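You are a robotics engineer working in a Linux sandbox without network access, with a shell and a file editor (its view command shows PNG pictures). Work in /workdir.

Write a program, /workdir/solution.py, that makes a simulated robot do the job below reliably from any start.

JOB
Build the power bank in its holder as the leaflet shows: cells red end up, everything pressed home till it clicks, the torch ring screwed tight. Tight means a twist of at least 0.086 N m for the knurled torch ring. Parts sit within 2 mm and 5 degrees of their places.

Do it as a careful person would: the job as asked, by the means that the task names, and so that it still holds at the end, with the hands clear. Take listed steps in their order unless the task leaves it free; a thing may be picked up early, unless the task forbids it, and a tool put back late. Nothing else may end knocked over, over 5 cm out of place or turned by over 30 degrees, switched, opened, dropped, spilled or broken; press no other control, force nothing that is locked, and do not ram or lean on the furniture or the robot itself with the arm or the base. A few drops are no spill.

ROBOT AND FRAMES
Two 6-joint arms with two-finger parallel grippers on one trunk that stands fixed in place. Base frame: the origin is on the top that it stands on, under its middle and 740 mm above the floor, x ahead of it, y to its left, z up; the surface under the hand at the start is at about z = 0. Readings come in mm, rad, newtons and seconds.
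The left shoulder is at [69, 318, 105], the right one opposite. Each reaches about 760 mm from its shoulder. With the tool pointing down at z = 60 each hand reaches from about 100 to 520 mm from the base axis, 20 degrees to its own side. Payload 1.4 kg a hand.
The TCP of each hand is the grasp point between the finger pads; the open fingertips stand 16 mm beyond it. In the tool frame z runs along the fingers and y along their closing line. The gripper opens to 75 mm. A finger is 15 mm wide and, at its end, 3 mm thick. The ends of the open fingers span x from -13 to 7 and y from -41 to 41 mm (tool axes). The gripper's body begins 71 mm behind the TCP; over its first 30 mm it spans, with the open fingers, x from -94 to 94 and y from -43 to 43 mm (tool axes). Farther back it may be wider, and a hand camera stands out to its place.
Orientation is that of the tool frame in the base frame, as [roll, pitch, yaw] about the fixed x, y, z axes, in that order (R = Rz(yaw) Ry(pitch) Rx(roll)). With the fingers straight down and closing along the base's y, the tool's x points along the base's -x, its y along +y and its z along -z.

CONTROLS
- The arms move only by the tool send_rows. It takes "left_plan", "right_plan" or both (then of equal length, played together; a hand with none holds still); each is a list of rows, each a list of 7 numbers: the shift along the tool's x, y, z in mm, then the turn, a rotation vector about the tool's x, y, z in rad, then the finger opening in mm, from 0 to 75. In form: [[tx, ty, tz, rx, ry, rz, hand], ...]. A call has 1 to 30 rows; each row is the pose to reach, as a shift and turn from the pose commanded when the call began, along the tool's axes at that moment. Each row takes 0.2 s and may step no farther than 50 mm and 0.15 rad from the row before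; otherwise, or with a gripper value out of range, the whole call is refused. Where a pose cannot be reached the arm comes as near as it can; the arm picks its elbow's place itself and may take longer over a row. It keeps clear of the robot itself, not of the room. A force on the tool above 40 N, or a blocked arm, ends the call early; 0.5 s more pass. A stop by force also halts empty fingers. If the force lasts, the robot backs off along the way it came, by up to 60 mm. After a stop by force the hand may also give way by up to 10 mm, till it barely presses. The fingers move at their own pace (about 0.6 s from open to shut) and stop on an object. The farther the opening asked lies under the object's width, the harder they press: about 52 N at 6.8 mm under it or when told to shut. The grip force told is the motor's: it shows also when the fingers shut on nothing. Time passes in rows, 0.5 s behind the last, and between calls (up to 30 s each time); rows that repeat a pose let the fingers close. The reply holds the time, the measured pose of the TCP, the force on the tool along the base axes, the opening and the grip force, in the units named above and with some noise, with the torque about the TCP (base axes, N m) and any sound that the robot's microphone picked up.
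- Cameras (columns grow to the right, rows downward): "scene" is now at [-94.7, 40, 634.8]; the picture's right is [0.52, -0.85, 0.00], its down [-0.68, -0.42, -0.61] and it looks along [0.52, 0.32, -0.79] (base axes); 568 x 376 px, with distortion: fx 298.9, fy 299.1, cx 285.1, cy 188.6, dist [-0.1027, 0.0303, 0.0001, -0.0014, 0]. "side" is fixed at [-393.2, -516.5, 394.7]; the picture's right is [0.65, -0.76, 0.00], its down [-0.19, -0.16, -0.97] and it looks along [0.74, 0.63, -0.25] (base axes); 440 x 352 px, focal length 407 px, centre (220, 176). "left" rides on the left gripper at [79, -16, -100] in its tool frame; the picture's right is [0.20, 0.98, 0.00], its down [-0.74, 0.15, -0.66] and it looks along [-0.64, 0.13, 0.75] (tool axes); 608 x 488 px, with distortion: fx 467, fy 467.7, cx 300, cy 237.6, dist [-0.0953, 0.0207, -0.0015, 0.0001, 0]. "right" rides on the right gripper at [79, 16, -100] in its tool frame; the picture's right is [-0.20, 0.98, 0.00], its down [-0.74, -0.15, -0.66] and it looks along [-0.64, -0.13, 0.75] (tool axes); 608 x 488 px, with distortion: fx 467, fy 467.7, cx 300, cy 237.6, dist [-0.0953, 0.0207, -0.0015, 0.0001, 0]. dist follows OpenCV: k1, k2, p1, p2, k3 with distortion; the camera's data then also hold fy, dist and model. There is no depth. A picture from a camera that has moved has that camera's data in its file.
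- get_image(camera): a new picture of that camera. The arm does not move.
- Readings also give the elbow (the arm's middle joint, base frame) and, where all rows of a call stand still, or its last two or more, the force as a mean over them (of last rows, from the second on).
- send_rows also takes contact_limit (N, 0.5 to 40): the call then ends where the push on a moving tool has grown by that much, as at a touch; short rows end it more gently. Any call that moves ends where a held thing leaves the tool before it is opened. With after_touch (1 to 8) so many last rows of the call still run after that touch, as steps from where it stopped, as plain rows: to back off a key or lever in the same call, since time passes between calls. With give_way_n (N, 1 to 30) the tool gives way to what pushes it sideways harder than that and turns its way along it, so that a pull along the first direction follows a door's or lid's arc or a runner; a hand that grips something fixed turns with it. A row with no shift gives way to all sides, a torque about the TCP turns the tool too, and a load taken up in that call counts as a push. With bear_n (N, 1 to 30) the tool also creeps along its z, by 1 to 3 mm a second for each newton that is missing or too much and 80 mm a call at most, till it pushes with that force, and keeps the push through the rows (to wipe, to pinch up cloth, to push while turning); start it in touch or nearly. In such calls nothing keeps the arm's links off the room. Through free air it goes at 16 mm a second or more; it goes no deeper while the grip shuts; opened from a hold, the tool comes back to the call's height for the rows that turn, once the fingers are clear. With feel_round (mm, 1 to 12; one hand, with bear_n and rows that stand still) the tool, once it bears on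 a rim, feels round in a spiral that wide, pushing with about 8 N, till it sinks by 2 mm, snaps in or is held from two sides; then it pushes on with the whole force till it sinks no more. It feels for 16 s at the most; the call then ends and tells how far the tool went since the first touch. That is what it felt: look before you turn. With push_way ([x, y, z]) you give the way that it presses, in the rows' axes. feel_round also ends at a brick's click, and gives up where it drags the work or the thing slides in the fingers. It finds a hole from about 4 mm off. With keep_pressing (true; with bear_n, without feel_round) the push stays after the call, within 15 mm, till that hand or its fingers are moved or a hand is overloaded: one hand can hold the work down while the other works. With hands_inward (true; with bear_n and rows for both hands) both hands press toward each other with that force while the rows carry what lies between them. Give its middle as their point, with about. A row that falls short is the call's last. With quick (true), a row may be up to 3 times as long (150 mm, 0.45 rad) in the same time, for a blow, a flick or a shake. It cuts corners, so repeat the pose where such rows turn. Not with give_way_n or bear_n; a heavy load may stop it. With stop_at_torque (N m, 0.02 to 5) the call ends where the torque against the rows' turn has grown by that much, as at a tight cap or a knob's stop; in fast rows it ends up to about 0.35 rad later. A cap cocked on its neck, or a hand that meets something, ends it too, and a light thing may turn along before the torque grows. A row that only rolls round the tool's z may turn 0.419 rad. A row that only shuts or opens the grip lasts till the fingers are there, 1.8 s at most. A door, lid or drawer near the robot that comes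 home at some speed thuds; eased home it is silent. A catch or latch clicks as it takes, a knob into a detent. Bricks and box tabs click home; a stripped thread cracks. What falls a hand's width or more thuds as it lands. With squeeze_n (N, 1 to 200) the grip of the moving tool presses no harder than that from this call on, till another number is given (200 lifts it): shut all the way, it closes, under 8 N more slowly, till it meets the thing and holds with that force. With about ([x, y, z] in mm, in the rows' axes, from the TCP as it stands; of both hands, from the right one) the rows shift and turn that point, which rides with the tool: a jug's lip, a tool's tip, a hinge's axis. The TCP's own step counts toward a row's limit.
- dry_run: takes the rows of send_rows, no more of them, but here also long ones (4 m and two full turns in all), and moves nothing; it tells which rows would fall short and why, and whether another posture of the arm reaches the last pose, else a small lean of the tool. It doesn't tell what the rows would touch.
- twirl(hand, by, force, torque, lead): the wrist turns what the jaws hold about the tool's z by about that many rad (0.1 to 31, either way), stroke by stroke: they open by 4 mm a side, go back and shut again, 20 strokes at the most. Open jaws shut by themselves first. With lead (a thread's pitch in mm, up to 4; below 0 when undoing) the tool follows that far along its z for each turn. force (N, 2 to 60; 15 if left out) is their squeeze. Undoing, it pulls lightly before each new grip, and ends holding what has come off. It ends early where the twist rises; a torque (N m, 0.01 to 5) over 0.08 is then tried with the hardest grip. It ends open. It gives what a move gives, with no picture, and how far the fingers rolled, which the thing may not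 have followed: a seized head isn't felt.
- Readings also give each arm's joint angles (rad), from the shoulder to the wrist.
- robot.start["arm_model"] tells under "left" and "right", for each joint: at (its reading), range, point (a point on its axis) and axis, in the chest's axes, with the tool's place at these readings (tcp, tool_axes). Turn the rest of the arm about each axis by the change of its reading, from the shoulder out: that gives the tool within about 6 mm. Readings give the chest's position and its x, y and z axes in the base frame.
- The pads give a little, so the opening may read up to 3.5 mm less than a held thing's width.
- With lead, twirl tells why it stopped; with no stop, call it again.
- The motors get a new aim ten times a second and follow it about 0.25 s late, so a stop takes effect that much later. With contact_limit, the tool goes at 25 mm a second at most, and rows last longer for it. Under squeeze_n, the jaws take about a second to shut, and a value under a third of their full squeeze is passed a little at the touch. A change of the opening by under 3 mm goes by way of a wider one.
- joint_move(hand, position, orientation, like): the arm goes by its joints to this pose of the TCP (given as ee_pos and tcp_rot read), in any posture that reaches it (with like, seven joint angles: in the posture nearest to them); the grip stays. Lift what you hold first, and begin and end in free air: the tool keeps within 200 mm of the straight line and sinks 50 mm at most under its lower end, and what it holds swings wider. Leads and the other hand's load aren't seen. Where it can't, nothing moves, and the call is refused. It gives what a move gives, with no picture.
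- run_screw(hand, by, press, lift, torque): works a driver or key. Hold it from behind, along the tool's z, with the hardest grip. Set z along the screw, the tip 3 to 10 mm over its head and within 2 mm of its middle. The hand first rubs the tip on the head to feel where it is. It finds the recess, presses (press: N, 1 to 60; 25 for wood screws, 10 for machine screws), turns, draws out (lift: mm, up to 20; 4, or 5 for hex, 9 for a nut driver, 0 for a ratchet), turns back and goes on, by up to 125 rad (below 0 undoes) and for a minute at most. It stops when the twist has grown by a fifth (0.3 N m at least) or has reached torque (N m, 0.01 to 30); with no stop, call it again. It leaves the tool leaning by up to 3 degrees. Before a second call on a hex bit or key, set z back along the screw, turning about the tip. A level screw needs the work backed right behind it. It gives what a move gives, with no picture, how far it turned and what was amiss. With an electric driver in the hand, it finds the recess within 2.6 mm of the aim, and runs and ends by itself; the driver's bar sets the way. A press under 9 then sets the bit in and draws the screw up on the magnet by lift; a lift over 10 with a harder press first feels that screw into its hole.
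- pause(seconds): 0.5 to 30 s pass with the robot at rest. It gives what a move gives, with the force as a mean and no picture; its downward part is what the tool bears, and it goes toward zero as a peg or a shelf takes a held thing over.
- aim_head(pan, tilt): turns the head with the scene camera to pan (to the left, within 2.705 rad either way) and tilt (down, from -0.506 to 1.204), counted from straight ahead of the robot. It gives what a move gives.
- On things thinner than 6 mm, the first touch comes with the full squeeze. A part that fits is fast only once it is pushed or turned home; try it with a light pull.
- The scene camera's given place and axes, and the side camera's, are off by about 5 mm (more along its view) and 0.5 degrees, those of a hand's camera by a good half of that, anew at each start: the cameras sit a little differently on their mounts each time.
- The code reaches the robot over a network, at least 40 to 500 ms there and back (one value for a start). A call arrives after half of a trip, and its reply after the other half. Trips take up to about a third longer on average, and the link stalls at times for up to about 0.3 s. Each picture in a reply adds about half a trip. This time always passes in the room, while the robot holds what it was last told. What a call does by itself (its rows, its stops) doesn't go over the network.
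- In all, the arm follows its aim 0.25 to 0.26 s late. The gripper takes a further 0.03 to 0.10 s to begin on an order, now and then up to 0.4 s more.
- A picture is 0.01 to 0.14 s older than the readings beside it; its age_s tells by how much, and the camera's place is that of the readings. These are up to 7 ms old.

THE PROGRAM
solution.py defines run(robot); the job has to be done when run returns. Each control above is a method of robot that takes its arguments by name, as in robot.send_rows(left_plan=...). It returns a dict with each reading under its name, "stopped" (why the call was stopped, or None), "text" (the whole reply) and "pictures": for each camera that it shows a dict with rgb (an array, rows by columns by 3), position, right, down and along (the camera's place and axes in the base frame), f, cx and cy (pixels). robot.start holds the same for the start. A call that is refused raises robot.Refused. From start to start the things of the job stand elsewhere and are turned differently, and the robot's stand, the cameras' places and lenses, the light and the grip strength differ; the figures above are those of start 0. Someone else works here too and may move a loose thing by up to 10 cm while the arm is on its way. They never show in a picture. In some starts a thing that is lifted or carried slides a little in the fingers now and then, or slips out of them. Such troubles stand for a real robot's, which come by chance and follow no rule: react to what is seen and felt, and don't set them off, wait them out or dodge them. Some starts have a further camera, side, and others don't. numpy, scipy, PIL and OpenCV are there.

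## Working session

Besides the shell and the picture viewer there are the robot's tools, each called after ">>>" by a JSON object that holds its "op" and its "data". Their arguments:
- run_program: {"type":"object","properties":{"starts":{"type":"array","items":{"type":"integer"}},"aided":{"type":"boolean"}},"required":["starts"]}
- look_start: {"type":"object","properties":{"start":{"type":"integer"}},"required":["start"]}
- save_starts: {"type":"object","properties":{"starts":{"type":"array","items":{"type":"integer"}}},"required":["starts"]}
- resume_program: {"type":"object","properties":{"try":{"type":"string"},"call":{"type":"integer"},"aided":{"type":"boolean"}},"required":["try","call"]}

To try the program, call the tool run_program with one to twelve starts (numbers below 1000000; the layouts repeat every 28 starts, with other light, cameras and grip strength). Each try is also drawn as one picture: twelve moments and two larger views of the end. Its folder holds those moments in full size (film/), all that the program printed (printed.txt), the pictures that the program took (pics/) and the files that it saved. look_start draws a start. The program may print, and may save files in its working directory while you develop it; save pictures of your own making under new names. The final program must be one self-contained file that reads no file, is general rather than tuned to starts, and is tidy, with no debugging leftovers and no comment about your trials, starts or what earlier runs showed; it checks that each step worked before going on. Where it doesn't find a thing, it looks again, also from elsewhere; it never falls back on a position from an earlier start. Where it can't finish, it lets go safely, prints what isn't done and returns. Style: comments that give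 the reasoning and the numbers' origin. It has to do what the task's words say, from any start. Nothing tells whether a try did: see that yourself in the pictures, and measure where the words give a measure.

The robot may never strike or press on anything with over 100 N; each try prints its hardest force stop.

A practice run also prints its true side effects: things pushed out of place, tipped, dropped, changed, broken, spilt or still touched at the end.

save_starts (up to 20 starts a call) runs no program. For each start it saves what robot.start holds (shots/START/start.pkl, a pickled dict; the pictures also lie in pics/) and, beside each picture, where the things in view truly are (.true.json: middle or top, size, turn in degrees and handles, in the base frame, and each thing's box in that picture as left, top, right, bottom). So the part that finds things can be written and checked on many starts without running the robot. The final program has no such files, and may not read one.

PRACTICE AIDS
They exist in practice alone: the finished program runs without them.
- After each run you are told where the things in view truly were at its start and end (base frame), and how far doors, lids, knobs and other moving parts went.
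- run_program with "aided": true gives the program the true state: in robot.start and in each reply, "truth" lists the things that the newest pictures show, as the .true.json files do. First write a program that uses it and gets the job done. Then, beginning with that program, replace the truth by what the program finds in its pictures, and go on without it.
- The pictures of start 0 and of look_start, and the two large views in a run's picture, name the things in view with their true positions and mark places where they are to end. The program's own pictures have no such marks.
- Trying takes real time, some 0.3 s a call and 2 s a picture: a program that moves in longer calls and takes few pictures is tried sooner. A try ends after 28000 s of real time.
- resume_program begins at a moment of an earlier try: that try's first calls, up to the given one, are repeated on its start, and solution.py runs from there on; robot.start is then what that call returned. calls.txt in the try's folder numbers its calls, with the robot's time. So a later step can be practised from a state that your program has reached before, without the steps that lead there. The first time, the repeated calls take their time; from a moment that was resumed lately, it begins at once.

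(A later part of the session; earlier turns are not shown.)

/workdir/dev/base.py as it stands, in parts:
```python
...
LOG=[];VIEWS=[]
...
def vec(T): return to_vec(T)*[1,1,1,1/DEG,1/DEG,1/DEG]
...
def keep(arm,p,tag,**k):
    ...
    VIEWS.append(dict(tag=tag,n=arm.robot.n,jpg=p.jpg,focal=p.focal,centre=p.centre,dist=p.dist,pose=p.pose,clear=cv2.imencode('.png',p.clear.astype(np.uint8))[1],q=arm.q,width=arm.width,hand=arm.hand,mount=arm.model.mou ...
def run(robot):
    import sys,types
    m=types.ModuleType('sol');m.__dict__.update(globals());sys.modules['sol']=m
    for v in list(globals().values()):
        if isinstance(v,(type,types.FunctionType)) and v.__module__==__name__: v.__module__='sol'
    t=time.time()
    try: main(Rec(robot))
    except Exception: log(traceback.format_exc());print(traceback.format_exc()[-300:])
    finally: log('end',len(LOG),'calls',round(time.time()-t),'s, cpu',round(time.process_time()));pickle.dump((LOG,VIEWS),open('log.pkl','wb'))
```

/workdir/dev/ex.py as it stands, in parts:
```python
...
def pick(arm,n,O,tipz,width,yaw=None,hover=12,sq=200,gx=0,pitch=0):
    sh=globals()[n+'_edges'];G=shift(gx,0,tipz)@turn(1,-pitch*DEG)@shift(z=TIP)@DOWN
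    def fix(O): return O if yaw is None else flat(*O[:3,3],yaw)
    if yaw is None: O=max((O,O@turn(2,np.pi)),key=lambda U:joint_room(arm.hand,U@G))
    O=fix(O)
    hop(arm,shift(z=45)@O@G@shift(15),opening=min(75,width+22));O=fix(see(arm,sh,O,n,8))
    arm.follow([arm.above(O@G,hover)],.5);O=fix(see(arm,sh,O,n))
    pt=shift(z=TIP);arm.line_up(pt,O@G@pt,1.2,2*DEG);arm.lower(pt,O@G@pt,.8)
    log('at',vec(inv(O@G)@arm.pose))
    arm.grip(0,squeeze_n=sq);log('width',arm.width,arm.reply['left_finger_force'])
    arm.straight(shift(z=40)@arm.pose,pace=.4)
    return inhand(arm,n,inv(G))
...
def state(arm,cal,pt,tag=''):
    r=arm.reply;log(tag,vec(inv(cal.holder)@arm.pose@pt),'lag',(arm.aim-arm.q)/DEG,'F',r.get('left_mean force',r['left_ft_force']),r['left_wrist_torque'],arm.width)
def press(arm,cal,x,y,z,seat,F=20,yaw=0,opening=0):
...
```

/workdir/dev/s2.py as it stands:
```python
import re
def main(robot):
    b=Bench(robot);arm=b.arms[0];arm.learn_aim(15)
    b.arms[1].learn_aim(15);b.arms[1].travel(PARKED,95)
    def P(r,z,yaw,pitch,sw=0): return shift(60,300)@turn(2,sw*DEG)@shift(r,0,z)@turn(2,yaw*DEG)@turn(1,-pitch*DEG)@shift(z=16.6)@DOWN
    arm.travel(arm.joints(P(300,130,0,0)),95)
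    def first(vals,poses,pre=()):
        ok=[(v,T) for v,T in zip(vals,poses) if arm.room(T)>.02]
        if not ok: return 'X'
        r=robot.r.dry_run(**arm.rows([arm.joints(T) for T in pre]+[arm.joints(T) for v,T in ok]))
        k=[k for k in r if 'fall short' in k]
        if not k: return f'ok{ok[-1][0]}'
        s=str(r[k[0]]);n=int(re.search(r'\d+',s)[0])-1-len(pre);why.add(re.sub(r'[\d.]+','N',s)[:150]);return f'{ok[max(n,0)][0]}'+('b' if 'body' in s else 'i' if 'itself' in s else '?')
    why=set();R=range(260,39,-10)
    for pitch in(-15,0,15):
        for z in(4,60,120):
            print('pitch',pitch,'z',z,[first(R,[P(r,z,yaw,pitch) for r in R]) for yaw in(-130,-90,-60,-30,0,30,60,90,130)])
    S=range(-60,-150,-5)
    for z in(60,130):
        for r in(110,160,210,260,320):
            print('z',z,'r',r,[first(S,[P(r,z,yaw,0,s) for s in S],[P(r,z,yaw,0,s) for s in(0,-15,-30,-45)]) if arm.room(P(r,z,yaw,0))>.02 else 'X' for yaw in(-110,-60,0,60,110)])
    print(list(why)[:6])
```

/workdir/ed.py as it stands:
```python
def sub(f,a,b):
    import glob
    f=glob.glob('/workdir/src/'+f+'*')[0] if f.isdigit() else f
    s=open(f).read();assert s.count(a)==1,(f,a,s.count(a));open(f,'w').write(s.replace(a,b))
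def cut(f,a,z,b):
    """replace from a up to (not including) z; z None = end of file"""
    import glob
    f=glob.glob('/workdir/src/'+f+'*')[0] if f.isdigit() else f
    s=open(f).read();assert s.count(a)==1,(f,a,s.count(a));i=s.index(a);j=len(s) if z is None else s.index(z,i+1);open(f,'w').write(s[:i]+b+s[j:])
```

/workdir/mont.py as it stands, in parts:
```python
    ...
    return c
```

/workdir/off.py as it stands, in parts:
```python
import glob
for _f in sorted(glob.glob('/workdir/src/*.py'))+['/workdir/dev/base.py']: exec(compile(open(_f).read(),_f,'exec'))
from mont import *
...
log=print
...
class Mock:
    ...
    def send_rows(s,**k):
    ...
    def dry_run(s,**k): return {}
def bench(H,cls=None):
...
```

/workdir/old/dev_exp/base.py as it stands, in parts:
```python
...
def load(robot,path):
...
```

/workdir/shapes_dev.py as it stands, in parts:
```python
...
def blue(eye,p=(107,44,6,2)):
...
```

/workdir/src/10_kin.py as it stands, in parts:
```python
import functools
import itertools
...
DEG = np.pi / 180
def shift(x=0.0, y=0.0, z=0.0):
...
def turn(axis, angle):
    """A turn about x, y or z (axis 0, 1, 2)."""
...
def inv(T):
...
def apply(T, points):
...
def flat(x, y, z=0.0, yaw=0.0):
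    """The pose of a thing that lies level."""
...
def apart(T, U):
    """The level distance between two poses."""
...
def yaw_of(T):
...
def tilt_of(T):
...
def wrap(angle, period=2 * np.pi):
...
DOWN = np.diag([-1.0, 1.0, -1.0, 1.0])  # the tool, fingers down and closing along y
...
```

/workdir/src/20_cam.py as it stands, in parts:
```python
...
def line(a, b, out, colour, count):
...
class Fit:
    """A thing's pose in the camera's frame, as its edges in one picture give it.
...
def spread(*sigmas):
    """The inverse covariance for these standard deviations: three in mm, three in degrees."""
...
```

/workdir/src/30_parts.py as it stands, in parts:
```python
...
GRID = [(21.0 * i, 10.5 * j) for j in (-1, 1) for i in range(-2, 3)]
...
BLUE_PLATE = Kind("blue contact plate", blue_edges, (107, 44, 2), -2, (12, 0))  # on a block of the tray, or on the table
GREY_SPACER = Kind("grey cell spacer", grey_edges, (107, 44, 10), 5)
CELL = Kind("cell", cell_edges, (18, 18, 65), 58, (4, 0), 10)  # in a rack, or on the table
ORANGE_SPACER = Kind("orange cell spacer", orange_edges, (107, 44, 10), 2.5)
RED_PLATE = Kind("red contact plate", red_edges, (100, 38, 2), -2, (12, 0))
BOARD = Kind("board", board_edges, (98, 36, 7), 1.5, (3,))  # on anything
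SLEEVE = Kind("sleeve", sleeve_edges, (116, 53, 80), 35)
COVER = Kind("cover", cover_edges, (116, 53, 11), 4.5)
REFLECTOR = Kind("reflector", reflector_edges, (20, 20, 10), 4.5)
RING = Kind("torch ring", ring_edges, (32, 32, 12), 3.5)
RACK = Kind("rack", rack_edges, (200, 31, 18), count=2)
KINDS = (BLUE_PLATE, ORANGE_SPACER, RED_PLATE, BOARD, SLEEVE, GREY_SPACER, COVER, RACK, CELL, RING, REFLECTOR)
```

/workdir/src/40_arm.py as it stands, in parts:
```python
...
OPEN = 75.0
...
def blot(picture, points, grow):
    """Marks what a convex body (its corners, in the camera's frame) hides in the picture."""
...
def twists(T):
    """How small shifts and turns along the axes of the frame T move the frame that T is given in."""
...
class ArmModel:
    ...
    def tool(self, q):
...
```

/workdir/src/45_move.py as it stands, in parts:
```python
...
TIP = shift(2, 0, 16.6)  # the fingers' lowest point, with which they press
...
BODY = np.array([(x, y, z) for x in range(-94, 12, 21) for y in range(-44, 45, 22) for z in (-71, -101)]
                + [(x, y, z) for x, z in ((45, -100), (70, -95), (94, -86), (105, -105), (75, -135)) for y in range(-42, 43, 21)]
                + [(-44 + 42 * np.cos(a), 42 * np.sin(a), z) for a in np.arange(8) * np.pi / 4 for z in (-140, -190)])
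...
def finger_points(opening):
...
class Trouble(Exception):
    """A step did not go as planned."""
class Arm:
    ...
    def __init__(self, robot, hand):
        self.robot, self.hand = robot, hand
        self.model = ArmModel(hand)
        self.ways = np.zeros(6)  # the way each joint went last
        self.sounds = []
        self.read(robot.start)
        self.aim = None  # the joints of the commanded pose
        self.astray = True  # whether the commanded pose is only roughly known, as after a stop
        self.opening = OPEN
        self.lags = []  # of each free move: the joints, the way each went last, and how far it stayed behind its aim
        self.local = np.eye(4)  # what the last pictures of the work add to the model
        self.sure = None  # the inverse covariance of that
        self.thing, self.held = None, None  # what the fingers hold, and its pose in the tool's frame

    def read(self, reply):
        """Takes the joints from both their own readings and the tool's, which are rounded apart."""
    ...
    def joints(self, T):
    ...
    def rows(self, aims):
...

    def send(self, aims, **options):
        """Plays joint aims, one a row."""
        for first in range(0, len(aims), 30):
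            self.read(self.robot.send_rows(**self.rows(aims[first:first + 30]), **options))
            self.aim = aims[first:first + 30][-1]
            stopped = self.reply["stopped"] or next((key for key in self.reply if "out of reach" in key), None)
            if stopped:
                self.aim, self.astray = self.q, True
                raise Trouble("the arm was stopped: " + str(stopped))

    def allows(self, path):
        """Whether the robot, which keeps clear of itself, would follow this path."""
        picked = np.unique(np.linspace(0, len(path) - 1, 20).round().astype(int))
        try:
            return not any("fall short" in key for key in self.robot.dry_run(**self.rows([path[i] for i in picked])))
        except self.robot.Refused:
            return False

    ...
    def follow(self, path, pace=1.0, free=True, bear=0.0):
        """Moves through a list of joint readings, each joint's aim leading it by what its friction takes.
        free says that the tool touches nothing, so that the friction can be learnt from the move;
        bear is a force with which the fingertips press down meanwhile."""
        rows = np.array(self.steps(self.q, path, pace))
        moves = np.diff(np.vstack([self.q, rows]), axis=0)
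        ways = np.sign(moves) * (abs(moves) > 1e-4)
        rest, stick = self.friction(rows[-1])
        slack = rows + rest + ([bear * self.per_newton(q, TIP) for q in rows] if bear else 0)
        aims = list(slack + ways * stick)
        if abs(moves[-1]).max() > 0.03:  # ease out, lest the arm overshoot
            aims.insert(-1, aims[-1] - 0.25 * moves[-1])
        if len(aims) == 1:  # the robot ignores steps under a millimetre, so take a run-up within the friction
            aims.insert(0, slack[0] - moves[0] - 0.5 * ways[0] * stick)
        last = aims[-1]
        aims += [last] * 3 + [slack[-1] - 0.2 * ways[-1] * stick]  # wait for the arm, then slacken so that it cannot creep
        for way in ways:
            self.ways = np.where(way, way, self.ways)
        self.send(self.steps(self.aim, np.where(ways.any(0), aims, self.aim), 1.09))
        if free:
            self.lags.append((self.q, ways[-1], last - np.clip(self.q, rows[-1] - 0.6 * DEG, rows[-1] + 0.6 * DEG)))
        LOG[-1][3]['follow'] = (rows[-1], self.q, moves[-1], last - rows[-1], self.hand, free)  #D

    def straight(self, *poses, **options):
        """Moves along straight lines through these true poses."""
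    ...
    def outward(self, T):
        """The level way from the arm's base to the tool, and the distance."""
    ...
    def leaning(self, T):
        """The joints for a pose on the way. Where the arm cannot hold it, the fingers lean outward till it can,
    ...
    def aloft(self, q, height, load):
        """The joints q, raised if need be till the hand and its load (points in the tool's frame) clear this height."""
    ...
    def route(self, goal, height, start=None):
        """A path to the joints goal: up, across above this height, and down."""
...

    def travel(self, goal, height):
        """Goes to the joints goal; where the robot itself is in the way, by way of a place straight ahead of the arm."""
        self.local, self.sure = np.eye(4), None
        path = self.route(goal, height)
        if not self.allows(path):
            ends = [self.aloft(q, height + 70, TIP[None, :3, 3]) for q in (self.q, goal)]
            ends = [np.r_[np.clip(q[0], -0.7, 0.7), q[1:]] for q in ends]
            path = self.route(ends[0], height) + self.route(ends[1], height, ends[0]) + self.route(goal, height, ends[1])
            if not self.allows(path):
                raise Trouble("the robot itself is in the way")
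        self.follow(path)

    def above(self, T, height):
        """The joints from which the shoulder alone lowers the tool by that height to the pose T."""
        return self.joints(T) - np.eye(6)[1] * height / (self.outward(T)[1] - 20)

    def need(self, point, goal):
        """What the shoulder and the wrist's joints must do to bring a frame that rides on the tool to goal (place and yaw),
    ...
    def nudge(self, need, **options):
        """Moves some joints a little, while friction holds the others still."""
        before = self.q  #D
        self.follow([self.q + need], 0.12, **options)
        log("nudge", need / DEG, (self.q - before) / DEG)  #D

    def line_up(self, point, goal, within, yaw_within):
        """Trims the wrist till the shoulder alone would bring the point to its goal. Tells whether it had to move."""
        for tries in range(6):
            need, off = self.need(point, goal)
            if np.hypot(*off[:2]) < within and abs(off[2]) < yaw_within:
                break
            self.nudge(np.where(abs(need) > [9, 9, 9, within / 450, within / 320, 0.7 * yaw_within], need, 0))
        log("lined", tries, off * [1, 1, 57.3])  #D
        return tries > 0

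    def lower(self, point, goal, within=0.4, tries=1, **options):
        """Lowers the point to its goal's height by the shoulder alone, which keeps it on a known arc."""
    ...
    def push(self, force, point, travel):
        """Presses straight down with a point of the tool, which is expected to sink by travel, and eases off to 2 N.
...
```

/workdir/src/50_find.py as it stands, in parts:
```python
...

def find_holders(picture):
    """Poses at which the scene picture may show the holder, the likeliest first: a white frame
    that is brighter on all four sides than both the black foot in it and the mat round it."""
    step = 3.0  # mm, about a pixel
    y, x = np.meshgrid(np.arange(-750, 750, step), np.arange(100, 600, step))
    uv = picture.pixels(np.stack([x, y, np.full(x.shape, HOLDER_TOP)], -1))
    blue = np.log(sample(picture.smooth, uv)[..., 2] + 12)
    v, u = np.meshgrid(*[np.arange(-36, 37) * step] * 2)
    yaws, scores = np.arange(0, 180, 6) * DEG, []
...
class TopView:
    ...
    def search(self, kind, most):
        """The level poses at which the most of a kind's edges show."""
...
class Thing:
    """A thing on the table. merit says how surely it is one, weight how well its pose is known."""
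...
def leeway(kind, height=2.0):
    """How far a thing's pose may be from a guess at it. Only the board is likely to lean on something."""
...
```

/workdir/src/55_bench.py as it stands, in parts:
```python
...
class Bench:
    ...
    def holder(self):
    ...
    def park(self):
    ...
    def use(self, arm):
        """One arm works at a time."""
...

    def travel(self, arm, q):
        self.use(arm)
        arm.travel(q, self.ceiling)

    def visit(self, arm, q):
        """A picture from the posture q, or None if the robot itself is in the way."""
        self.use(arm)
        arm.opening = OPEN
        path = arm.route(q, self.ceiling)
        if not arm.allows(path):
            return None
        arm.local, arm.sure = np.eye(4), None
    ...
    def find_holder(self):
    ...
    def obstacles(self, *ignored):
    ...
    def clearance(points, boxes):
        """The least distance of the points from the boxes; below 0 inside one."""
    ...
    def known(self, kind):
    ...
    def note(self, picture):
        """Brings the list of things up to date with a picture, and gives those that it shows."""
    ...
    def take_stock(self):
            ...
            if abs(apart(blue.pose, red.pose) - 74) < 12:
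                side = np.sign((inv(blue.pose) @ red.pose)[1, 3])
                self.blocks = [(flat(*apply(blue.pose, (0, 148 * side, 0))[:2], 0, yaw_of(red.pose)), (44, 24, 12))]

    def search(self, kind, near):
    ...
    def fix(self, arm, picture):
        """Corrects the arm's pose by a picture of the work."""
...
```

```bash
cd /workdir && cat > src/60_plan.py <<'E'


# ----------------------------------------------------------------------------
# Picking things up.
# ----------------------------------------------------------------------------
# A way to take a thing: the tool's pose hold counts from the thing's frame turned by yaw, which is to end at goal.
Grip = collections.namedtuple("Grip", "cost arm yaw hold opening goal")


def hold_at(along, height, pitch=0.0):
    """The tool's pose with its fingertips there, closing across the x axis and pitched about the closing line."""
    return shift(along, 0, height) @ turn(1, -pitch) @ DOWN @ shift(z=-TIP[2, 3])


def holds(thing, steep):
    """The holds on a thing, each with a cost: best in the middle and upright. Steep ones reach farther,
    but the camera then lies too low to guide the thing into its place."""
    kind = thing.kind
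    tip = 0.3 if kind.tip < 0 and thing.pose[2, 3] < 7 else kind.tip  # a thin plate that lies flat on the table
    pitches = (0, 10, -10, 20) + (30, 40) * steep
    alongs = (0,) if kind.round else (0, -15, 15) + (-28, 28) * steep
    rolls = (0, -10, 10, -18, 18) if kind is SLEEVE else (0,)  # the tall sleeve rights itself between the pads
    for pitch, along, roll in itertools.product(pitches, alongs, rolls):
        middle = shift(z=(tip + kind.size[2]) / 2)
        hold = middle @ turn(0, roll * DEG) @ inv(middle) @ hold_at(along, tip + 4 * np.sin(pitch * DEG), pitch * DEG)
        if Bench.clearance(apply(hold, BODY), [(np.eye(4), kind.size)]) > 6:
            yield abs(pitch) / 7 + abs(along) / 10 + abs(roll) / 5, hold


def strain(arm, T):
    """A cost for working at this tool pose and just above it, which grows as a joint nears its end."""
    room = min(arm.room(T), arm.room(shift(z=15) @ T))
    return 12 * max(0.0, 0.25 - room) if room > 0.05 and arm.room(shift(*8 * arm.outward(T)[0]) @ shift(z=15) @ T) > 0 else np.inf


class Handler(Bench):
    def grips(self, thing, goals, steep=False, ignored=None):
        """The ways to take a thing and bring it to one of the goals, the best first."""
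        kind, found = thing.kind, []
        boxes = [box for box in self.obstacles(thing, ignored) if self.clearance([thing.pose[:3, 3]], [box]) < 220]
        loose = [other.box for other in self.things if other not in (thing, ignored) and other.kind is not RACK]
        top = kind.corners[kind.corners[:, 2] > 0] * (0.8, 0.6, 1)
        if min(self.clearance(apply(thing.pose @ shift(z=z), top), loose) for z in (2, 6)) < 0:
            return []  # something lies on it
        openings = (OPEN,) if kind is SLEEVE else (kind.size[1] + 16, kind.size[1] + 9)
        for arm, (cost, hold) in itertools.product(self.arms, holds(thing, steep)):
            ends = [strain(arm, goal @ hold) for goal in goals]
            for yaw in np.arange(0, 360, 15 if kind.round else 180) * DEG if min(ends, default=np.inf) < np.inf else ():
                T = thing.pose @ turn(2, yaw) @ hold
                effort = cost + min(ends) + strain(arm, T) + (arm is not self.busy) + 2 * (arm is not self.arms[0])
                for narrow, opening in enumerate(openings if effort < np.inf else ()):
                    gap = self.clearance(apply(T, np.vstack([finger_points(opening), BODY])), boxes)
                    if gap > 1.5:
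                        total = effort + 3 * narrow + 0.1 * max(0, 11 - gap) ** 2 + 0.2 * abs(arm.joints(T)[5])
                        found.append(Grip(total, arm, yaw, hold, opening, goals[np.argmin(ends)]))
        return sorted(found, key=lambda grip: grip.cost)

    def choose(self, thing, grips):
        """The first of the grips at which the robot is not in its own way."""
        for grip in grips[:30]:
            self.use(grip.arm)
            T = thing.pose @ turn(2, grip.yaw) @ grip.hold
            near = [shift(*offset) @ T for offset in ((0, 0, 20), (4, 0, 0), (0, 4, 0), (-4, 0, 0), (0, -4, 0))]
            if grip.arm.can_reach([grip.arm.joints(U) for U in near if grip.arm.room(U) > 0.02], grip.opening, self.ceiling):
                return grip
        return None

    def look_over(self, arm, T, top):
        """A picture from above the tool pose T, moved toward the camera's side to see all of what ends at height top."""
        tip = (T @ TIP)[2, 3]
        rise = max(self.ceiling + 2, top + 28) - tip
        back = T[:3, 0] * (1, 1, 0) * (8 + 0.4 * (tip + rise - top))
        for U in (shift(*back) @ T, T, shift(*60 * arm.outward(T)[0]) @ T):
            picture = self.visit(arm, arm.aloft(arm.leaning(shift(z=rise) @ U), self.ceiling, BODY))
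            if picture:
                return picture
        raise Trouble("the robot itself is in the way")

    def inspect(self, thing, grip):
        """Looks at a thing from near by, as it may have been moved. Tells whether it is still there."""
        picture = self.look_over(grip.arm, thing.pose @ turn(2, grip.yaw) @ grip.hold, thing.pose[2, 3] + thing.kind.size[2])
        before = thing.pose  #D
        there = thing in self.note(picture)
        keep(grip.arm, picture, thing.kind.name, fit=inv(picture.pose) @ thing.pose)  #D
        log(" inspect", there, vec(thing.pose), "moved", (thing.pose - before)[:3, 3], "things", len(self.things))  #D
        if not there and thing in self.things:
            self.things.remove(thing)
        return there

    def pick(self, thing, grip):
        arm, kind = grip.arm, thing.kind
        log(" grip", round(grip.cost, 1), arm.hand, vec(grip.hold @ shift(z=16.6) @ DOWN), grip.opening, "q", arm.joints(thing.pose @ turn(2, grip.yaw) @ grip.hold) / DEG)  #D
        self.use(arm)
        arm.opening = grip.opening
        pose = thing.pose @ turn(2, grip.yaw)
        over = max(12, kind.size[2] - kind.tip + 8)
        self.travel(arm, arm.leaning(shift(z=over) @ pose @ grip.hold))
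        picture = arm.look()
        fit = max((Fit(picture, kind.edges, inv(picture.pose) @ pose, leeway(kind), reaches) for reaches in ((8, 5, 3, 2), (20, 12, 6, 3, 2))),
                  key=lambda fit: fit.count)
        keep(arm, picture, kind.name, fit=fit.pose)  #D
        log(" close", round(fit.share, 2), fit.count, vec(inv(pose) @ picture.pose @ fit.pose))  #D
        if fit.share < 0.45:
            raise Trouble(f"the {kind.name} is not where it was")
        pose = picture.pose @ fit.pose
        thing.pose, thing.weight = pose, 0.0
        arm.straight(shift(z=over - 3) @ pose @ grip.hold, pose @ grip.hold, pace=0.25) if over > 20 else arm.straight(pose @ grip.hold, pace=0.2)
        arm.line_up(TIP, pose @ grip.hold @ TIP, 1.5, 2 * DEG)
        if abs((arm.pose - pose @ grip.hold)[2, 3]) > 0.9:
            arm.lower(TIP, pose @ grip.hold @ TIP)
        hold = inv(pose) @ arm.pose
        log(" at", vec(inv(grip.hold) @ hold))  #D
        arm.grip(0, squeeze_n=200)
        if not -4.5 < arm.width - kind.size[1] < 1.5:
            arm.grip(grip.opening)
            raise Trouble(f"the fingers missed the {kind.name}")
        # The pads centre the thing and turn it square to them.
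        along, _, height = apply(hold, (0, 0, TIP[2, 3]))
        arm.thing, arm.held = thing, inv(hold_at(along, height, np.arctan2(hold[0, 2], -hold[2, 2])))
        self.things.remove(thing)
        arm.follow([arm.leaning(shift(z=z) @ arm.pose) for z in (12, 26)], 0.3)
        if not self.weigh_up(arm, arm.look()):
            log(" NOT SEEN IN HAND")  #D
            pass

    def weigh_up(self, arm, picture):
        """Measures how the thing sits in the fingers: it may slide along the pads, or turn between them."""
        kind = arm.thing.kind
        J = twists(shift(z=-12) @ arm.held)
        guess, prior = inv(arm.model.mount) @ arm.held, J.T @ spread(3, 0.3, 2, 1.5, 2, 0.5) @ J
        fit = max((Fit(picture, held_cell_edges if kind is CELL else kind.edges, guess, prior, reaches)
                   for reaches in ((4, 3, 2), (14, 8, 5, 3, 2), (30, 20, 14, 8, 5, 3, 2))), key=lambda fit: fit.count)
        keep(arm, picture, kind.name, fit=fit.pose)  #D
        log(" held", round(fit.share, 2), fit.count, vec(inv(guess) @ fit.pose), arm.width)  #D
        if fit.share > 0.7:
            arm.held = arm.model.mount @ fit.pose
        return fit.share > 0.7

    def free_spots(self, thing, keep_off=()):
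        """Poses on the bare table near the holder at which the thing would lie clear of all else, the roomiest first."""
        kind, spots = thing.kind, []
        boxes = self.obstacles() + list(keep_off)
        for x, y in itertools.product(range(-180, 200, 20), range(-280, 300, 20)):
            middle = shift(x, y) @ shift(*self.holder[:2, 3])
            if middle[0, 3] > 130 and self.clearance([middle[:3, 3]], boxes) > kind.size[1] / 2 + 12:
                for yaw in (0,) if kind.round else range(0, 180, 30):
                    gap = self.clearance(apply(middle @ turn(2, yaw * DEG), kind.corners), boxes)
                    if gap > 12:
                        spots.append((np.hypot(x, y) / 10 - min(gap, 32), middle @ turn(2, yaw * DEG)))
        return [spot for _, spot in sorted(spots, key=lambda pair: pair[0])]

    @staticmethod
    def turnings(kind, poses):
        """These poses in all the turns in which a thing of this kind is the same."""
        return [pose @ turn(2, yaw * DEG) for pose in poses for yaw in range(0, 360, 30 if kind.round else 180)]

    def put_down(self, arm, spot):
        thing = arm.thing
        self.travel(arm, arm.joints(shift(z=12) @ spot @ inv(arm.held)))
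        self.weigh_up(arm, arm.look())
        arm.straight(shift(z=3) @ spot @ inv(arm.held), pace=0.15, free=False)
        arm.push(2, TIP, 5)
        thing.pose, thing.weight = arm.pose @ arm.held, 0.0
        self.things.append(thing)
        self.let_go(arm, 12)

    def let_go(self, arm, wider):
        width, arm.thing = arm.thing.kind.size[1], None
        arm.grip(width + wider)

    def shift_aside(self, thing, goals):
        """Carries a thing to a free spot; with goals, to one from which it can be brought to them. Tells whether it could."""
        spots = self.free_spots(thing)
        if goals:
            spots = (spot for spot in spots[:150] if any(grip.cost < 6 for grip in self.grips(Thing(thing.kind, spot), goals, ignored=thing)))
        spots = self.turnings(thing.kind, itertools.islice(spots, 20))
        grip = self.choose(thing, self.grips(thing, spots, steep=True))
        if grip and self.inspect(thing, grip):
            again = self.choose(thing, [other for other in self.grips(thing, spots, steep=True) if other.arm is grip.arm])
            if again:
                self.pick(thing, again)
                self.put_down(again.arm, again.goal)
            return bool(again)
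        return bool(grip)

    def make_way(self, thing, goals):
        """Does something about a thing that cannot be brought to its goal as it lies."""
        log(" make way", thing.kind.name)  #D
        for other in sorted(self.things, key=lambda other: apart(other.pose, thing.pose))[1:5]:
            if other.kind is not RACK and not self.grips(thing, [thing.pose], True) and self.grips(thing, goals, True, other):
                if self.shift_aside(other, None):
                    return
        if not self.shift_aside(thing, goals):
            raise Trouble(f"the {thing.kind.name} cannot be gripped where it lies")

    def fetch(self, kind, goals):
        """Takes up a thing of this kind so that it can be brought to one of the goals. Gives the grip."""
        near = self.holder
        for _ in range(6):
            self.search(kind, near)
            if not self.known(kind):
                raise Trouble(f"no {kind.name} was found")
            options = [(thing, self.grips(thing, goals)) for thing in self.known(kind)]
            options.sort(key=lambda pair: (pair[1][0].cost if pair[1] else 50) + 5 * pair[0].tries + apart(pair[0].pose, self.holder) / 200)
            thing, grips = options[0]
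            near, thing.tries = thing.pose, thing.tries + 1
            grip = self.choose(thing, grips)
            if grip is None:
                self.make_way(thing, goals)
            elif self.inspect(thing, grip):
                grip = self.choose(thing, [other for other in self.grips(thing, goals) if other.arm is grip.arm])
                if grip:
                    self.pick(thing, grip)
                    return grip
        raise Trouble(f"the {kind.name} could not be picked up")
E
cat > src/70_job.py <<'E'


# ----------------------------------------------------------------------------
# The job.
# ----------------------------------------------------------------------------
# A step of the leaflet. Heights are those of the part's underside over the table: where it meets what guides it
# (entries), how deep it can go in while held, and where it ends. force presses it home; 0 if it only lies there.
Step = collections.namedtuple("Step", "kind entries depth seat force")
STEPS = (Step(BLUE_PLATE, (20.8,), 0, 11, 0),
         Step(GREY_SPACER, (18.2,), 3, 13, 12),
         *[Step(CELL, (23,), 3, 13, 16)] * CELL.count,
         Step(ORANGE_SPACER, (77.5,), 3.5, 70.5, 14),
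         Step(RED_PLATE, (85.5,), 2.7, 80.5, 0),
         Step(BOARD, (85.5,), 3, 82.5, 10),
         Step(SLEEVE, (80.5, 18.2), 4, 13, 14),
         Step(COVER, (93,), 4, 87, 12),
         Step(REFLECTOR, (105,), 4, 95, 8),
         Step(RING, (105,), 4, 98, 0))
# Where to aim (mm along and across) if a part does not go in. The camera is least sure along its line of sight.
RETRIES = ((0, 0), (0, 0), (1.2, 0), (-1.2, 0), (0, 1.2), (0, -1.2), (2.2, 0), (-2.2, 0))


class Job(Handler):
    def places(self, step):
        """Where a step's part belongs, in the holder's frame, in each way that the hand may face."""
        if step.kind is CELL:
            # Row by row, away from the camera first, so that no cell hides the next one's foot.
            free = [at for at in GRID if all(apart(shift(*at), thing.pose) > 9 for thing in self.built if thing.kind is CELL)]
            return [flat(*min(free, key=lambda at: (at[1], -way * at[0])), step.seat, yaw) for way, yaw in ((1, 0), (-1, np.pi))]
        place = shift(z=step.seat)
        if step.kind in (RED_PLATE, BOARD):  # they go on the pins of the orange spacer, which sways with the cells
            spacer = next(thing.pose for thing in self.built if thing.kind is ORANGE_SPACER)
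            place = flat(*spacer[:2, 3], step.seat, yaw_of(spacer))
        return self.turnings(step.kind, [place])

    def look_past(self, arm):
        """Measures both the work and the held thing in one picture."""
        picture = arm.look()
        self.weigh_up(arm, picture)
        blot(picture, apply(inv(arm.model.mount) @ arm.held, arm.thing.kind.corners), 4)
        self.fix(arm, picture)

    def enter(self, arm, goal, depth):
        """Brings the held part over goal and lowers it by depth beyond. Raises if it will not go in."""
        kind = arm.thing.kind
        for offset in RETRIES:
            aim = goal @ shift(*offset)
            arm.follow([arm.above(aim @ inv(arm.held), 5)], 0.25)
            for look in range(2):
                self.look_past(arm)
                tilt = tilt_of(inv(aim) @ arm.local @ arm.model.tool(arm.q + arm.need(arm.held, aim)[0]) @ arm.held)
                if tilt > 1.5 * DEG:
                    log(" tilted", tilt / DEG)  #D
                    arm.follow([arm.above(aim @ inv(arm.held), 5)], 0.25)
                if not arm.line_up(arm.held, aim, 0.4 + 0.1 * look, (3 if kind.round else 0.35) * DEG):
                    break
            arm.lower(arm.held, aim @ shift(z=-depth), free=False)
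            if self.sunk(arm, goal) < 0.6 * depth:
                arm.push(4, TIP, 1)
            log(" entered", vec(inv(goal) @ arm.pose @ arm.held), arm.sounds)  #D
            if self.sunk(arm, goal) > 0.45 * depth or not depth:
                return
            log(" MISSED")  #D
            arm.lower(arm.held, aim @ shift(z=4), free=False)
        raise Trouble(f"the {kind.name} does not go in")

    @staticmethod
    def sunk(arm, goal):
        return goal[2, 3] - (arm.pose @ arm.held)[2, 3]

    def press(self, arm, spot, sink, force, opening=0):
        """Presses with the fingertips on the spot, a pose in the base frame, which is to sink by so much."""
        goal = shift(*spot[:3, 3]) @ turn(2, yaw_of(arm.pose @ DOWN)) @ DOWN
        arm.opening = opening
        arm.follow([arm.above(goal @ inv(TIP), 5)], 0.3)
        arm.line_up(TIP, goal, 1.5, 5 * DEG)
        arm.lower(TIP, shift(z=-1.5) @ goal, free=False)
        touch = arm.pose @ TIP  #D
        arm.push(force, TIP, (arm.pose @ TIP)[2, 3] - goal[2, 3] + sink)
        log(" pressed", (inv(self.holder) @ touch)[:3, 3], "to", (inv(self.holder) @ arm.pose @ TIP)[:3, 3], arm.sounds)  #D
        return goal[2, 3] - (arm.pose @ TIP)[2, 3]

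    def measure(self, arm, part):
        """Looks how a part sits in the work. Gives its pose in the holder's frame, or None if it is not there."""
        kind, top = part.kind, part.pose[2, 3] + part.kind.size[2]
        over = flat(*(self.holder @ part.pose)[:2, 3], top, yaw_of(arm.pose @ DOWN))
        picture = self.look_over(arm, over @ hold_at(0, 0), top)
        self.fix(arm, picture)
        guess = inv(picture.pose) @ self.holder @ part.pose
        edges, prior = (cell_top_edges, spread(5, 5, 0.1, 0.1, 0.1, 1)) if kind is CELL else (kind.edges, spread(2, 2, 3, 3, 3, 2))
        fit = max((Fit(picture, edges, guess, prior, reaches, guess @ shift(z=z))
                   for z, reaches in ((0, (5, 3, 2)), (0, (14, 8, 5, 3, 2)), (5, (14, 8, 5, 3, 2)))), key=lambda fit: fit.count)
        keep(arm, picture, kind.name, fit=fit.pose)  #D
        log(" measure", kind.name, round(fit.share, 2), vec(inv(guess) @ fit.pose), truly(self.holder @ part.pose, kind))  #D
        return part.pose @ inv(guess) @ fit.pose if fit.share > 0.5 else None

    def put_in(self, step):
        kind, places = step.kind, self.places(step)
        rise = shift(z=step.entries[0] - step.seat)
        goals = [self.holder @ place @ rise for place in places]
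        grip = self.fetch(kind, goals)
        arm, place = grip.arm, next(place for place, goal in zip(places, goals) if goal is grip.goal)
        # A cell comes down 4 mm clear of its neighbours, as the gap between them is only 3 mm.
        away = sum((place - thing.pose)[:2, 3] / 5 for thing in self.built if kind is thing.kind and apart(place, thing.pose) < 25)
        self.travel(arm, arm.leaning(self.holder @ shift(*away + np.zeros(2), 14) @ place @ rise @ inv(arm.held)))
        arm.sounds.clear()
        for entry in step.entries:
            goal = self.holder @ place @ shift(z=entry - step.seat)
            if self.sunk(arm, goal) < -25:
                arm.straight(shift(z=9) @ goal @ inv(arm.held), pace=0.3, free=False)
            self.enter(arm, goal, step.depth)
        if step.force and not kind.round:
            for force in (step.force / 2, step.force):
                arm.push(force, arm.held @ shift(z=kind.tip), -self.sunk(arm, self.holder @ place))
                log(" pushed", force, vec(inv(self.holder @ place) @ arm.pose @ arm.held), arm.sounds)  #D
        proud = -self.sunk(arm, self.holder @ place)
        if kind is RING:
            arm.push(4, TIP, 1)
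        self.let_go(arm, 6 if kind is CELL else 12)
        part = Thing(kind, place)
        self.built.append(part)
        if kind in (CELL, REFLECTOR):
            top = self.holder @ place @ shift(z=proud + (64 if kind is CELL else 10))
            arm.straight(shift(z=top[2, 3] + 6 - (arm.pose @ TIP)[2, 3]) @ arm.pose, pace=0.3)
            self.press(arm, top, proud, step.force, 0 if kind is CELL else 13)
        if kind is RING:
            self.screw(arm, place, proud)
        seen = self.measure(arm, part)
        if seen is not None and kind is ORANGE_SPACER:
            part.pose = seen

    def screw(self, arm, place, proud):
        height = proud
        for stroke in range(7):
            way = arm.outward(self.holder)[0]
            axis = flat(*(self.holder @ place)[:3, 3], np.arctan2(way[1], way[0]))
            hold = hold_at(0, RING.tip)

            def at(angle, drop=0.0):
                return axis @ flat(0, 0, height - drop, angle * DEG) @ hold

            now = wrap(yaw_of(inv(axis) @ arm.pose @ DOWN)) / DEG
            arm.opening = 46
            arm.follow([arm.joints(at(a)) for a in np.linspace(now, 85, 12)[1:]])
            picture = arm.look()
            self.fix(arm, picture)
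            guess = inv(picture.pose) @ axis @ shift(z=height)
            fit = Fit(picture, ring_edges, guess, spread(1, 1, 3, 4, 4, 1), (14, 8, 5, 3, 2))
            keep(arm, picture, RING.name, fit=fit.pose)
            seen = inv(axis) @ picture.pose @ fit.pose
            log(" ring", round(fit.share, 2), vec(seen))
            height = seen[2, 3]
            arm.line_up(TIP, at(85) @ TIP, 0.7, 4 * DEG)
            if abs((arm.pose - at(85))[2, 3]) > 0.9:
                arm.lower(TIP, at(85) @ TIP)
            arm.grip(0, squeeze_n=7 if stroke < 6 else 12)
            for a0 in (85, 0):
                short = arm.follow([arm.joints(at(a, (85 - a) / 240)) for a in np.linspace(a0, a0 - 85, 9)[1:]], 0.7, free=False, bear=3)
                log("  turned", vec(inv(axis) @ arm.pose @ inv(hold)), "short", short / DEG, arm.reply[arm.hand + "_wrist_torque"], arm.width, arm.reply[arm.hand + "_finger_force"], arm.sounds)
            arm.grip(46)

    def work(self):
        self.find_holder()
        self.take_stock()
        log(' '.join(f"{t.kind.name[:4]}({t.pose[0,3]:.0f},{t.pose[1,3]:.0f},{t.pose[2,3]:.0f};{yaw_of(t.pose)/DEG:.0f})" for k in KINDS for t in self.known(k)))  #D
        pickle.dump((self.holder, [(t.kind.name, t.pose) for t in self.things]), open('things.pkl', 'wb'))  #D
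        for step in STEPS:
            log("===", step.kind.name, "t", self.busy.reply["clock"], "call", self.robot.n)  #D
            for attempt in range(3):
                try:
                    self.put_in(step)
                    break
                except Trouble as trouble:
                    log("TROUBLE", trouble, traceback.format_exc()[-700:])  #D
                    if self.busy.thing or self.busy.astray or attempt == 2:
                        raise
        self.park()
E
python3 - <<'E'
from ed import *
sub('10','import functools','import collections\nimport functools')
sub('45','''        LOG[-1][3]['follow'] = (rows[-1], self.q, moves[-1], last - rows[-1], self.hand, free)  #D
''','''        LOG[-1][3]['follow'] = (rows[-1], self.q, moves[-1], last - rows[-1], self.hand, free)  #D
        return rows[-1] - self.q
''')
sub('45','''bear is a force with which the fingertips press down meanwhile."""''','''bear is a force with which the fingertips press down meanwhile. Gives how far each joint fell short."""''')
cut('45','    def travel(','    def above(','''    def clear_route(self, goal, height, then=()):
        """A path to the joints goal that the robot allows, as well as the postures after it; else None.
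        Where the robot itself is in the way, the wrist turns straight ahead of the arm."""
        path = self.route(goal, height)
        if self.allows(path, then):
            return path
        ends = [self.aloft(q, height + 70 * (self.thing is not None), TIP[None, :3, 3]) for q in (self.q, goal)]
        if max(abs(q[0]) for q in ends) > 0.7:
            ends = [np.r_[np.clip(q[0], -0.7, 0.7), q[1:]] for q in ends]
            path = self.route(ends[0], height) + self.route(ends[1], height, ends[0]) + self.route(goal, height, ends[1])
            if self.allows(path, then):
                return path
        return None

    def can_reach(self, postures, opening, height):
        before, self.opening = self.opening, opening
        path = self.clear_route(postures[0], height, postures[1:])
        self.opening = before
        return path is not None

    def travel(self, goal, height):
        """Goes to the joints goal. Tells whether there was a way."""
        path = self.clear_route(goal, height)
        if path:
            self.local, self.sure = np.eye(4), None
            self.follow(path)
        return bool(path)

''')
cut('45','    def allows(','        except self.robot.Refused','''    def allows(self, path, then=()):
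        """Whether the robot, which keeps clear of itself, would follow this path and then take these postures."""
        picked = np.unique(np.linspace(0, len(path) - 1, 22).round().astype(int))
        try:
            return not any("fall short" in key for key in self.robot.dry_run(**self.rows([path[i] for i in picked] + list(then))))
''')
cut('55','    def travel(','    def find_holder','''    def travel(self, arm, q):
        self.use(arm)
        if not arm.travel(q, self.ceiling):
            raise Trouble("the robot itself is in the way")

    def visit(self, arm, q):
        """A picture from the posture q, or None if the robot itself is in the way."""
        self.use(arm)
        return arm.look() if arm.travel(q, self.ceiling, OPEN) else None

''')
# the opening changes only once the hand is up
sub('45','''    def travel(self, goal, height):
        """Goes to the joints goal. Tells whether there was a way."""
        path = self.clear_route(goal, height)
        if path:
            self.local, self.sure = np.eye(4), None
            self.follow(path)
''','''    def travel(self, goal, height, opening=None):
        """Goes to the joints goal, and sets the fingers to an opening once they are up. Tells whether there was a way."""
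        path = self.clear_route(goal, height)
        if path:
            self.local, self.sure = np.eye(4), None
            self.aloft_opening = None if opening is None else (height - 12, opening)
            self.follow(path)
''')
sub('45','''        self.opening = OPEN
''','''        self.opening = OPEN
        self.aloft_opening = None  # a height, and the opening that the fingers are to take when they get there
''')
cut('45','    def send(','            self.aim = aims[first','''    def send(self, aims, **options):
        """Plays joint aims, one a row."""
        for first in range(0, len(aims), 30):
            plan = self.rows(aims[first:first + 30])
            for q, row in zip(aims[first:], *plan.values()):
                if self.aloft_opening and (self.model.tool(q) @ TIP)[2, 3] > self.aloft_opening[0]:
                    self.opening, self.aloft_opening = self.aloft_opening[1], None
                row[6] = float(self.opening)
            self.read(self.robot.send_rows(**plan, **options))
''')
sub('55','''    def travel(self, arm, q):
        self.use(arm)
        if not arm.travel(q, self.ceiling):''','''    def travel(self, arm, q, opening=None):
        self.use(arm)
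        if not arm.travel(q, self.ceiling, opening):''')
sub('60','''        self.use(arm)
        arm.opening = grip.opening
''','')
sub('60','arm.leaning(shift(z=over) @ pose @ grip.hold))','arm.leaning(shift(z=over) @ pose @ grip.hold), grip.opening)')
sub('55','''                self.blocks = [(flat(*apply(blue.pose, (0, 148 * side, 0))[:2], 0, yaw_of(red.pose)), (44, 24, 12))]
''','''                tray = flat(*red.pose[:2, 3], 0, yaw_of(blue.pose) + wrap(yaw_of(red.pose) - yaw_of(blue.pose), np.pi) / 2)
                self.blocks = [(tray, (140, 214, 3)), (tray @ shift(0, 74 * side), (44, 24, 12))]
''')
sub('45','''        before = self.q  #D
''','')
sub('45','''        log("nudge", need / DEG, (self.q - before) / DEG)  #D
''','')
sub('45','log("lined"','log(" lined"')
sub('dev/base.py','def run(robot):','''def truly(T,kind):
    for l in LOG[::-1]:
        if l[1]=='get_image': return [(t['centre'],t['yaw'],t['tilt']) for t in l[3].get('truth',[]) if {'cover':'top','cell':'lithium'}.get(kind.name,kind.name) in t['name'] and np.linalg.norm(np.array(t['centre'][:2])-T[:2,3])<(14 if kind is CELL else 60)]
def run(robot):''')
open('dev/full.py','w').write('''def main(robot):
    Job(robot).work()
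''')
E
cat > t16.py <<'E'
from off import *
import sys
def setup(f):
    H,th=pickle.load(open(f,'rb'));b=bench(H,Job);b.things=[Thing(next(k for k in KINDS if k.name==n),T) for n,T in th]
    if b.arms[1].outward(H)[1]>540: del b.arms[1]
    b.busy=b.arms[0];b.survey=lambda *a:0;b.take_stock();return b
if __name__=='__main__':
 for f in sys.argv[1:]:
    b=setup(f);o=[];t=time.time()
    for step in STEPS:
        pl=b.places(step);goals=[b.holder@p@shift(z=step.entries[0]-step.seat) for p in pl]
        op=[(th,b.grips(th,goals)) for th in b.known(step.kind)];op.sort(key=lambda p:p[1][0].cost if p[1] else 50)
        if op:
            th,g=op[0];b.things.remove(th)
            if g: o.append(f"{step.kind.name[:3]}:{g[0].cost:.0f}{g[0].arm.hand[0]}")
            else:
                sp=b.free_spots(th);sp=list(itertools.islice((s for s in sp[:150] if any(g.cost<6 for g in b.grips(Thing(th.kind,s),goals))),20));g=b.grips(th,b.turnings(th.kind,sp),True)
                o.append(f"{step.kind.name[:3].upper()}({th.pose[0,3]:.0f},{th.pose[1,3]:.0f}) spots {len(sp)} "+(f"{g[0].cost:.0f}" if g else 'NONE'))
        else: o.append('MISSING '+step.kind.name)
        b.built.append(Thing(step.kind,pl[0]))
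    print(f[-22:-4],round(time.time()-t),' '.join(o))
E
python3 t16.py v/things_*
```

```text
/things_020_start1 5 blu:6r gre:2r cel:1r cel:1r cel:1r cel:1r cel:1r cel:1r cel:1r cel:1r cel:0r cel:1r ora:1r red:7l boa:1r sle:7r cov:6r ref:1r tor:1r
things_020_start24 6 blu:1l GRE(161,525) spots 20 NONE cel:0l cel:0l cel:0l cel:0l cel:0l cel:0l cel:0l cel:0l cel:1l cel:3l ora:0l red:3l boa:0l sle:2l COV(617,91) spots 20 6 ref:1l tor:2l
things_021_start30 7 blu:0l gre:0l cel:0l cel:0l cel:0l cel:0l cel:0l cel:0l cel:0l cel:0l cel:1l cel:1l ora:13l red:0l boa:0l SLE(589,42) spots 20 6 cov:1l ref:1l tor:1l
things_021_start33 5 blu:2l gre:0l cel:0l cel:0l cel:0l cel:0l cel:0l cel:0l cel:0l cel:0l cel:1l cel:2l ora:0l red:3l BOA(518,715) spots 20 NONE sle:3l cov:1l ref:1l tor:2l
things_021_start44 6 blu:2l gre:0l cel:0l cel:0l cel:0l cel:1l cel:1l cel:0l cel:1l cel:1l cel:2l cel:4l ora:1l red:2l BOA(453,667) spots 20 NONE SLE(543,11) spots 20 NONE cov:2l ref:2l tor:2l
things_021_start55 5 blu:6r gre:0r cel:1r cel:1r cel:0r cel:0r cel:0r cel:1r cel:0r cel:0r cel:0r cel:0r ora:1r red:10l boa:1r sle:3r cov:3r ref:1r tor:1r
```

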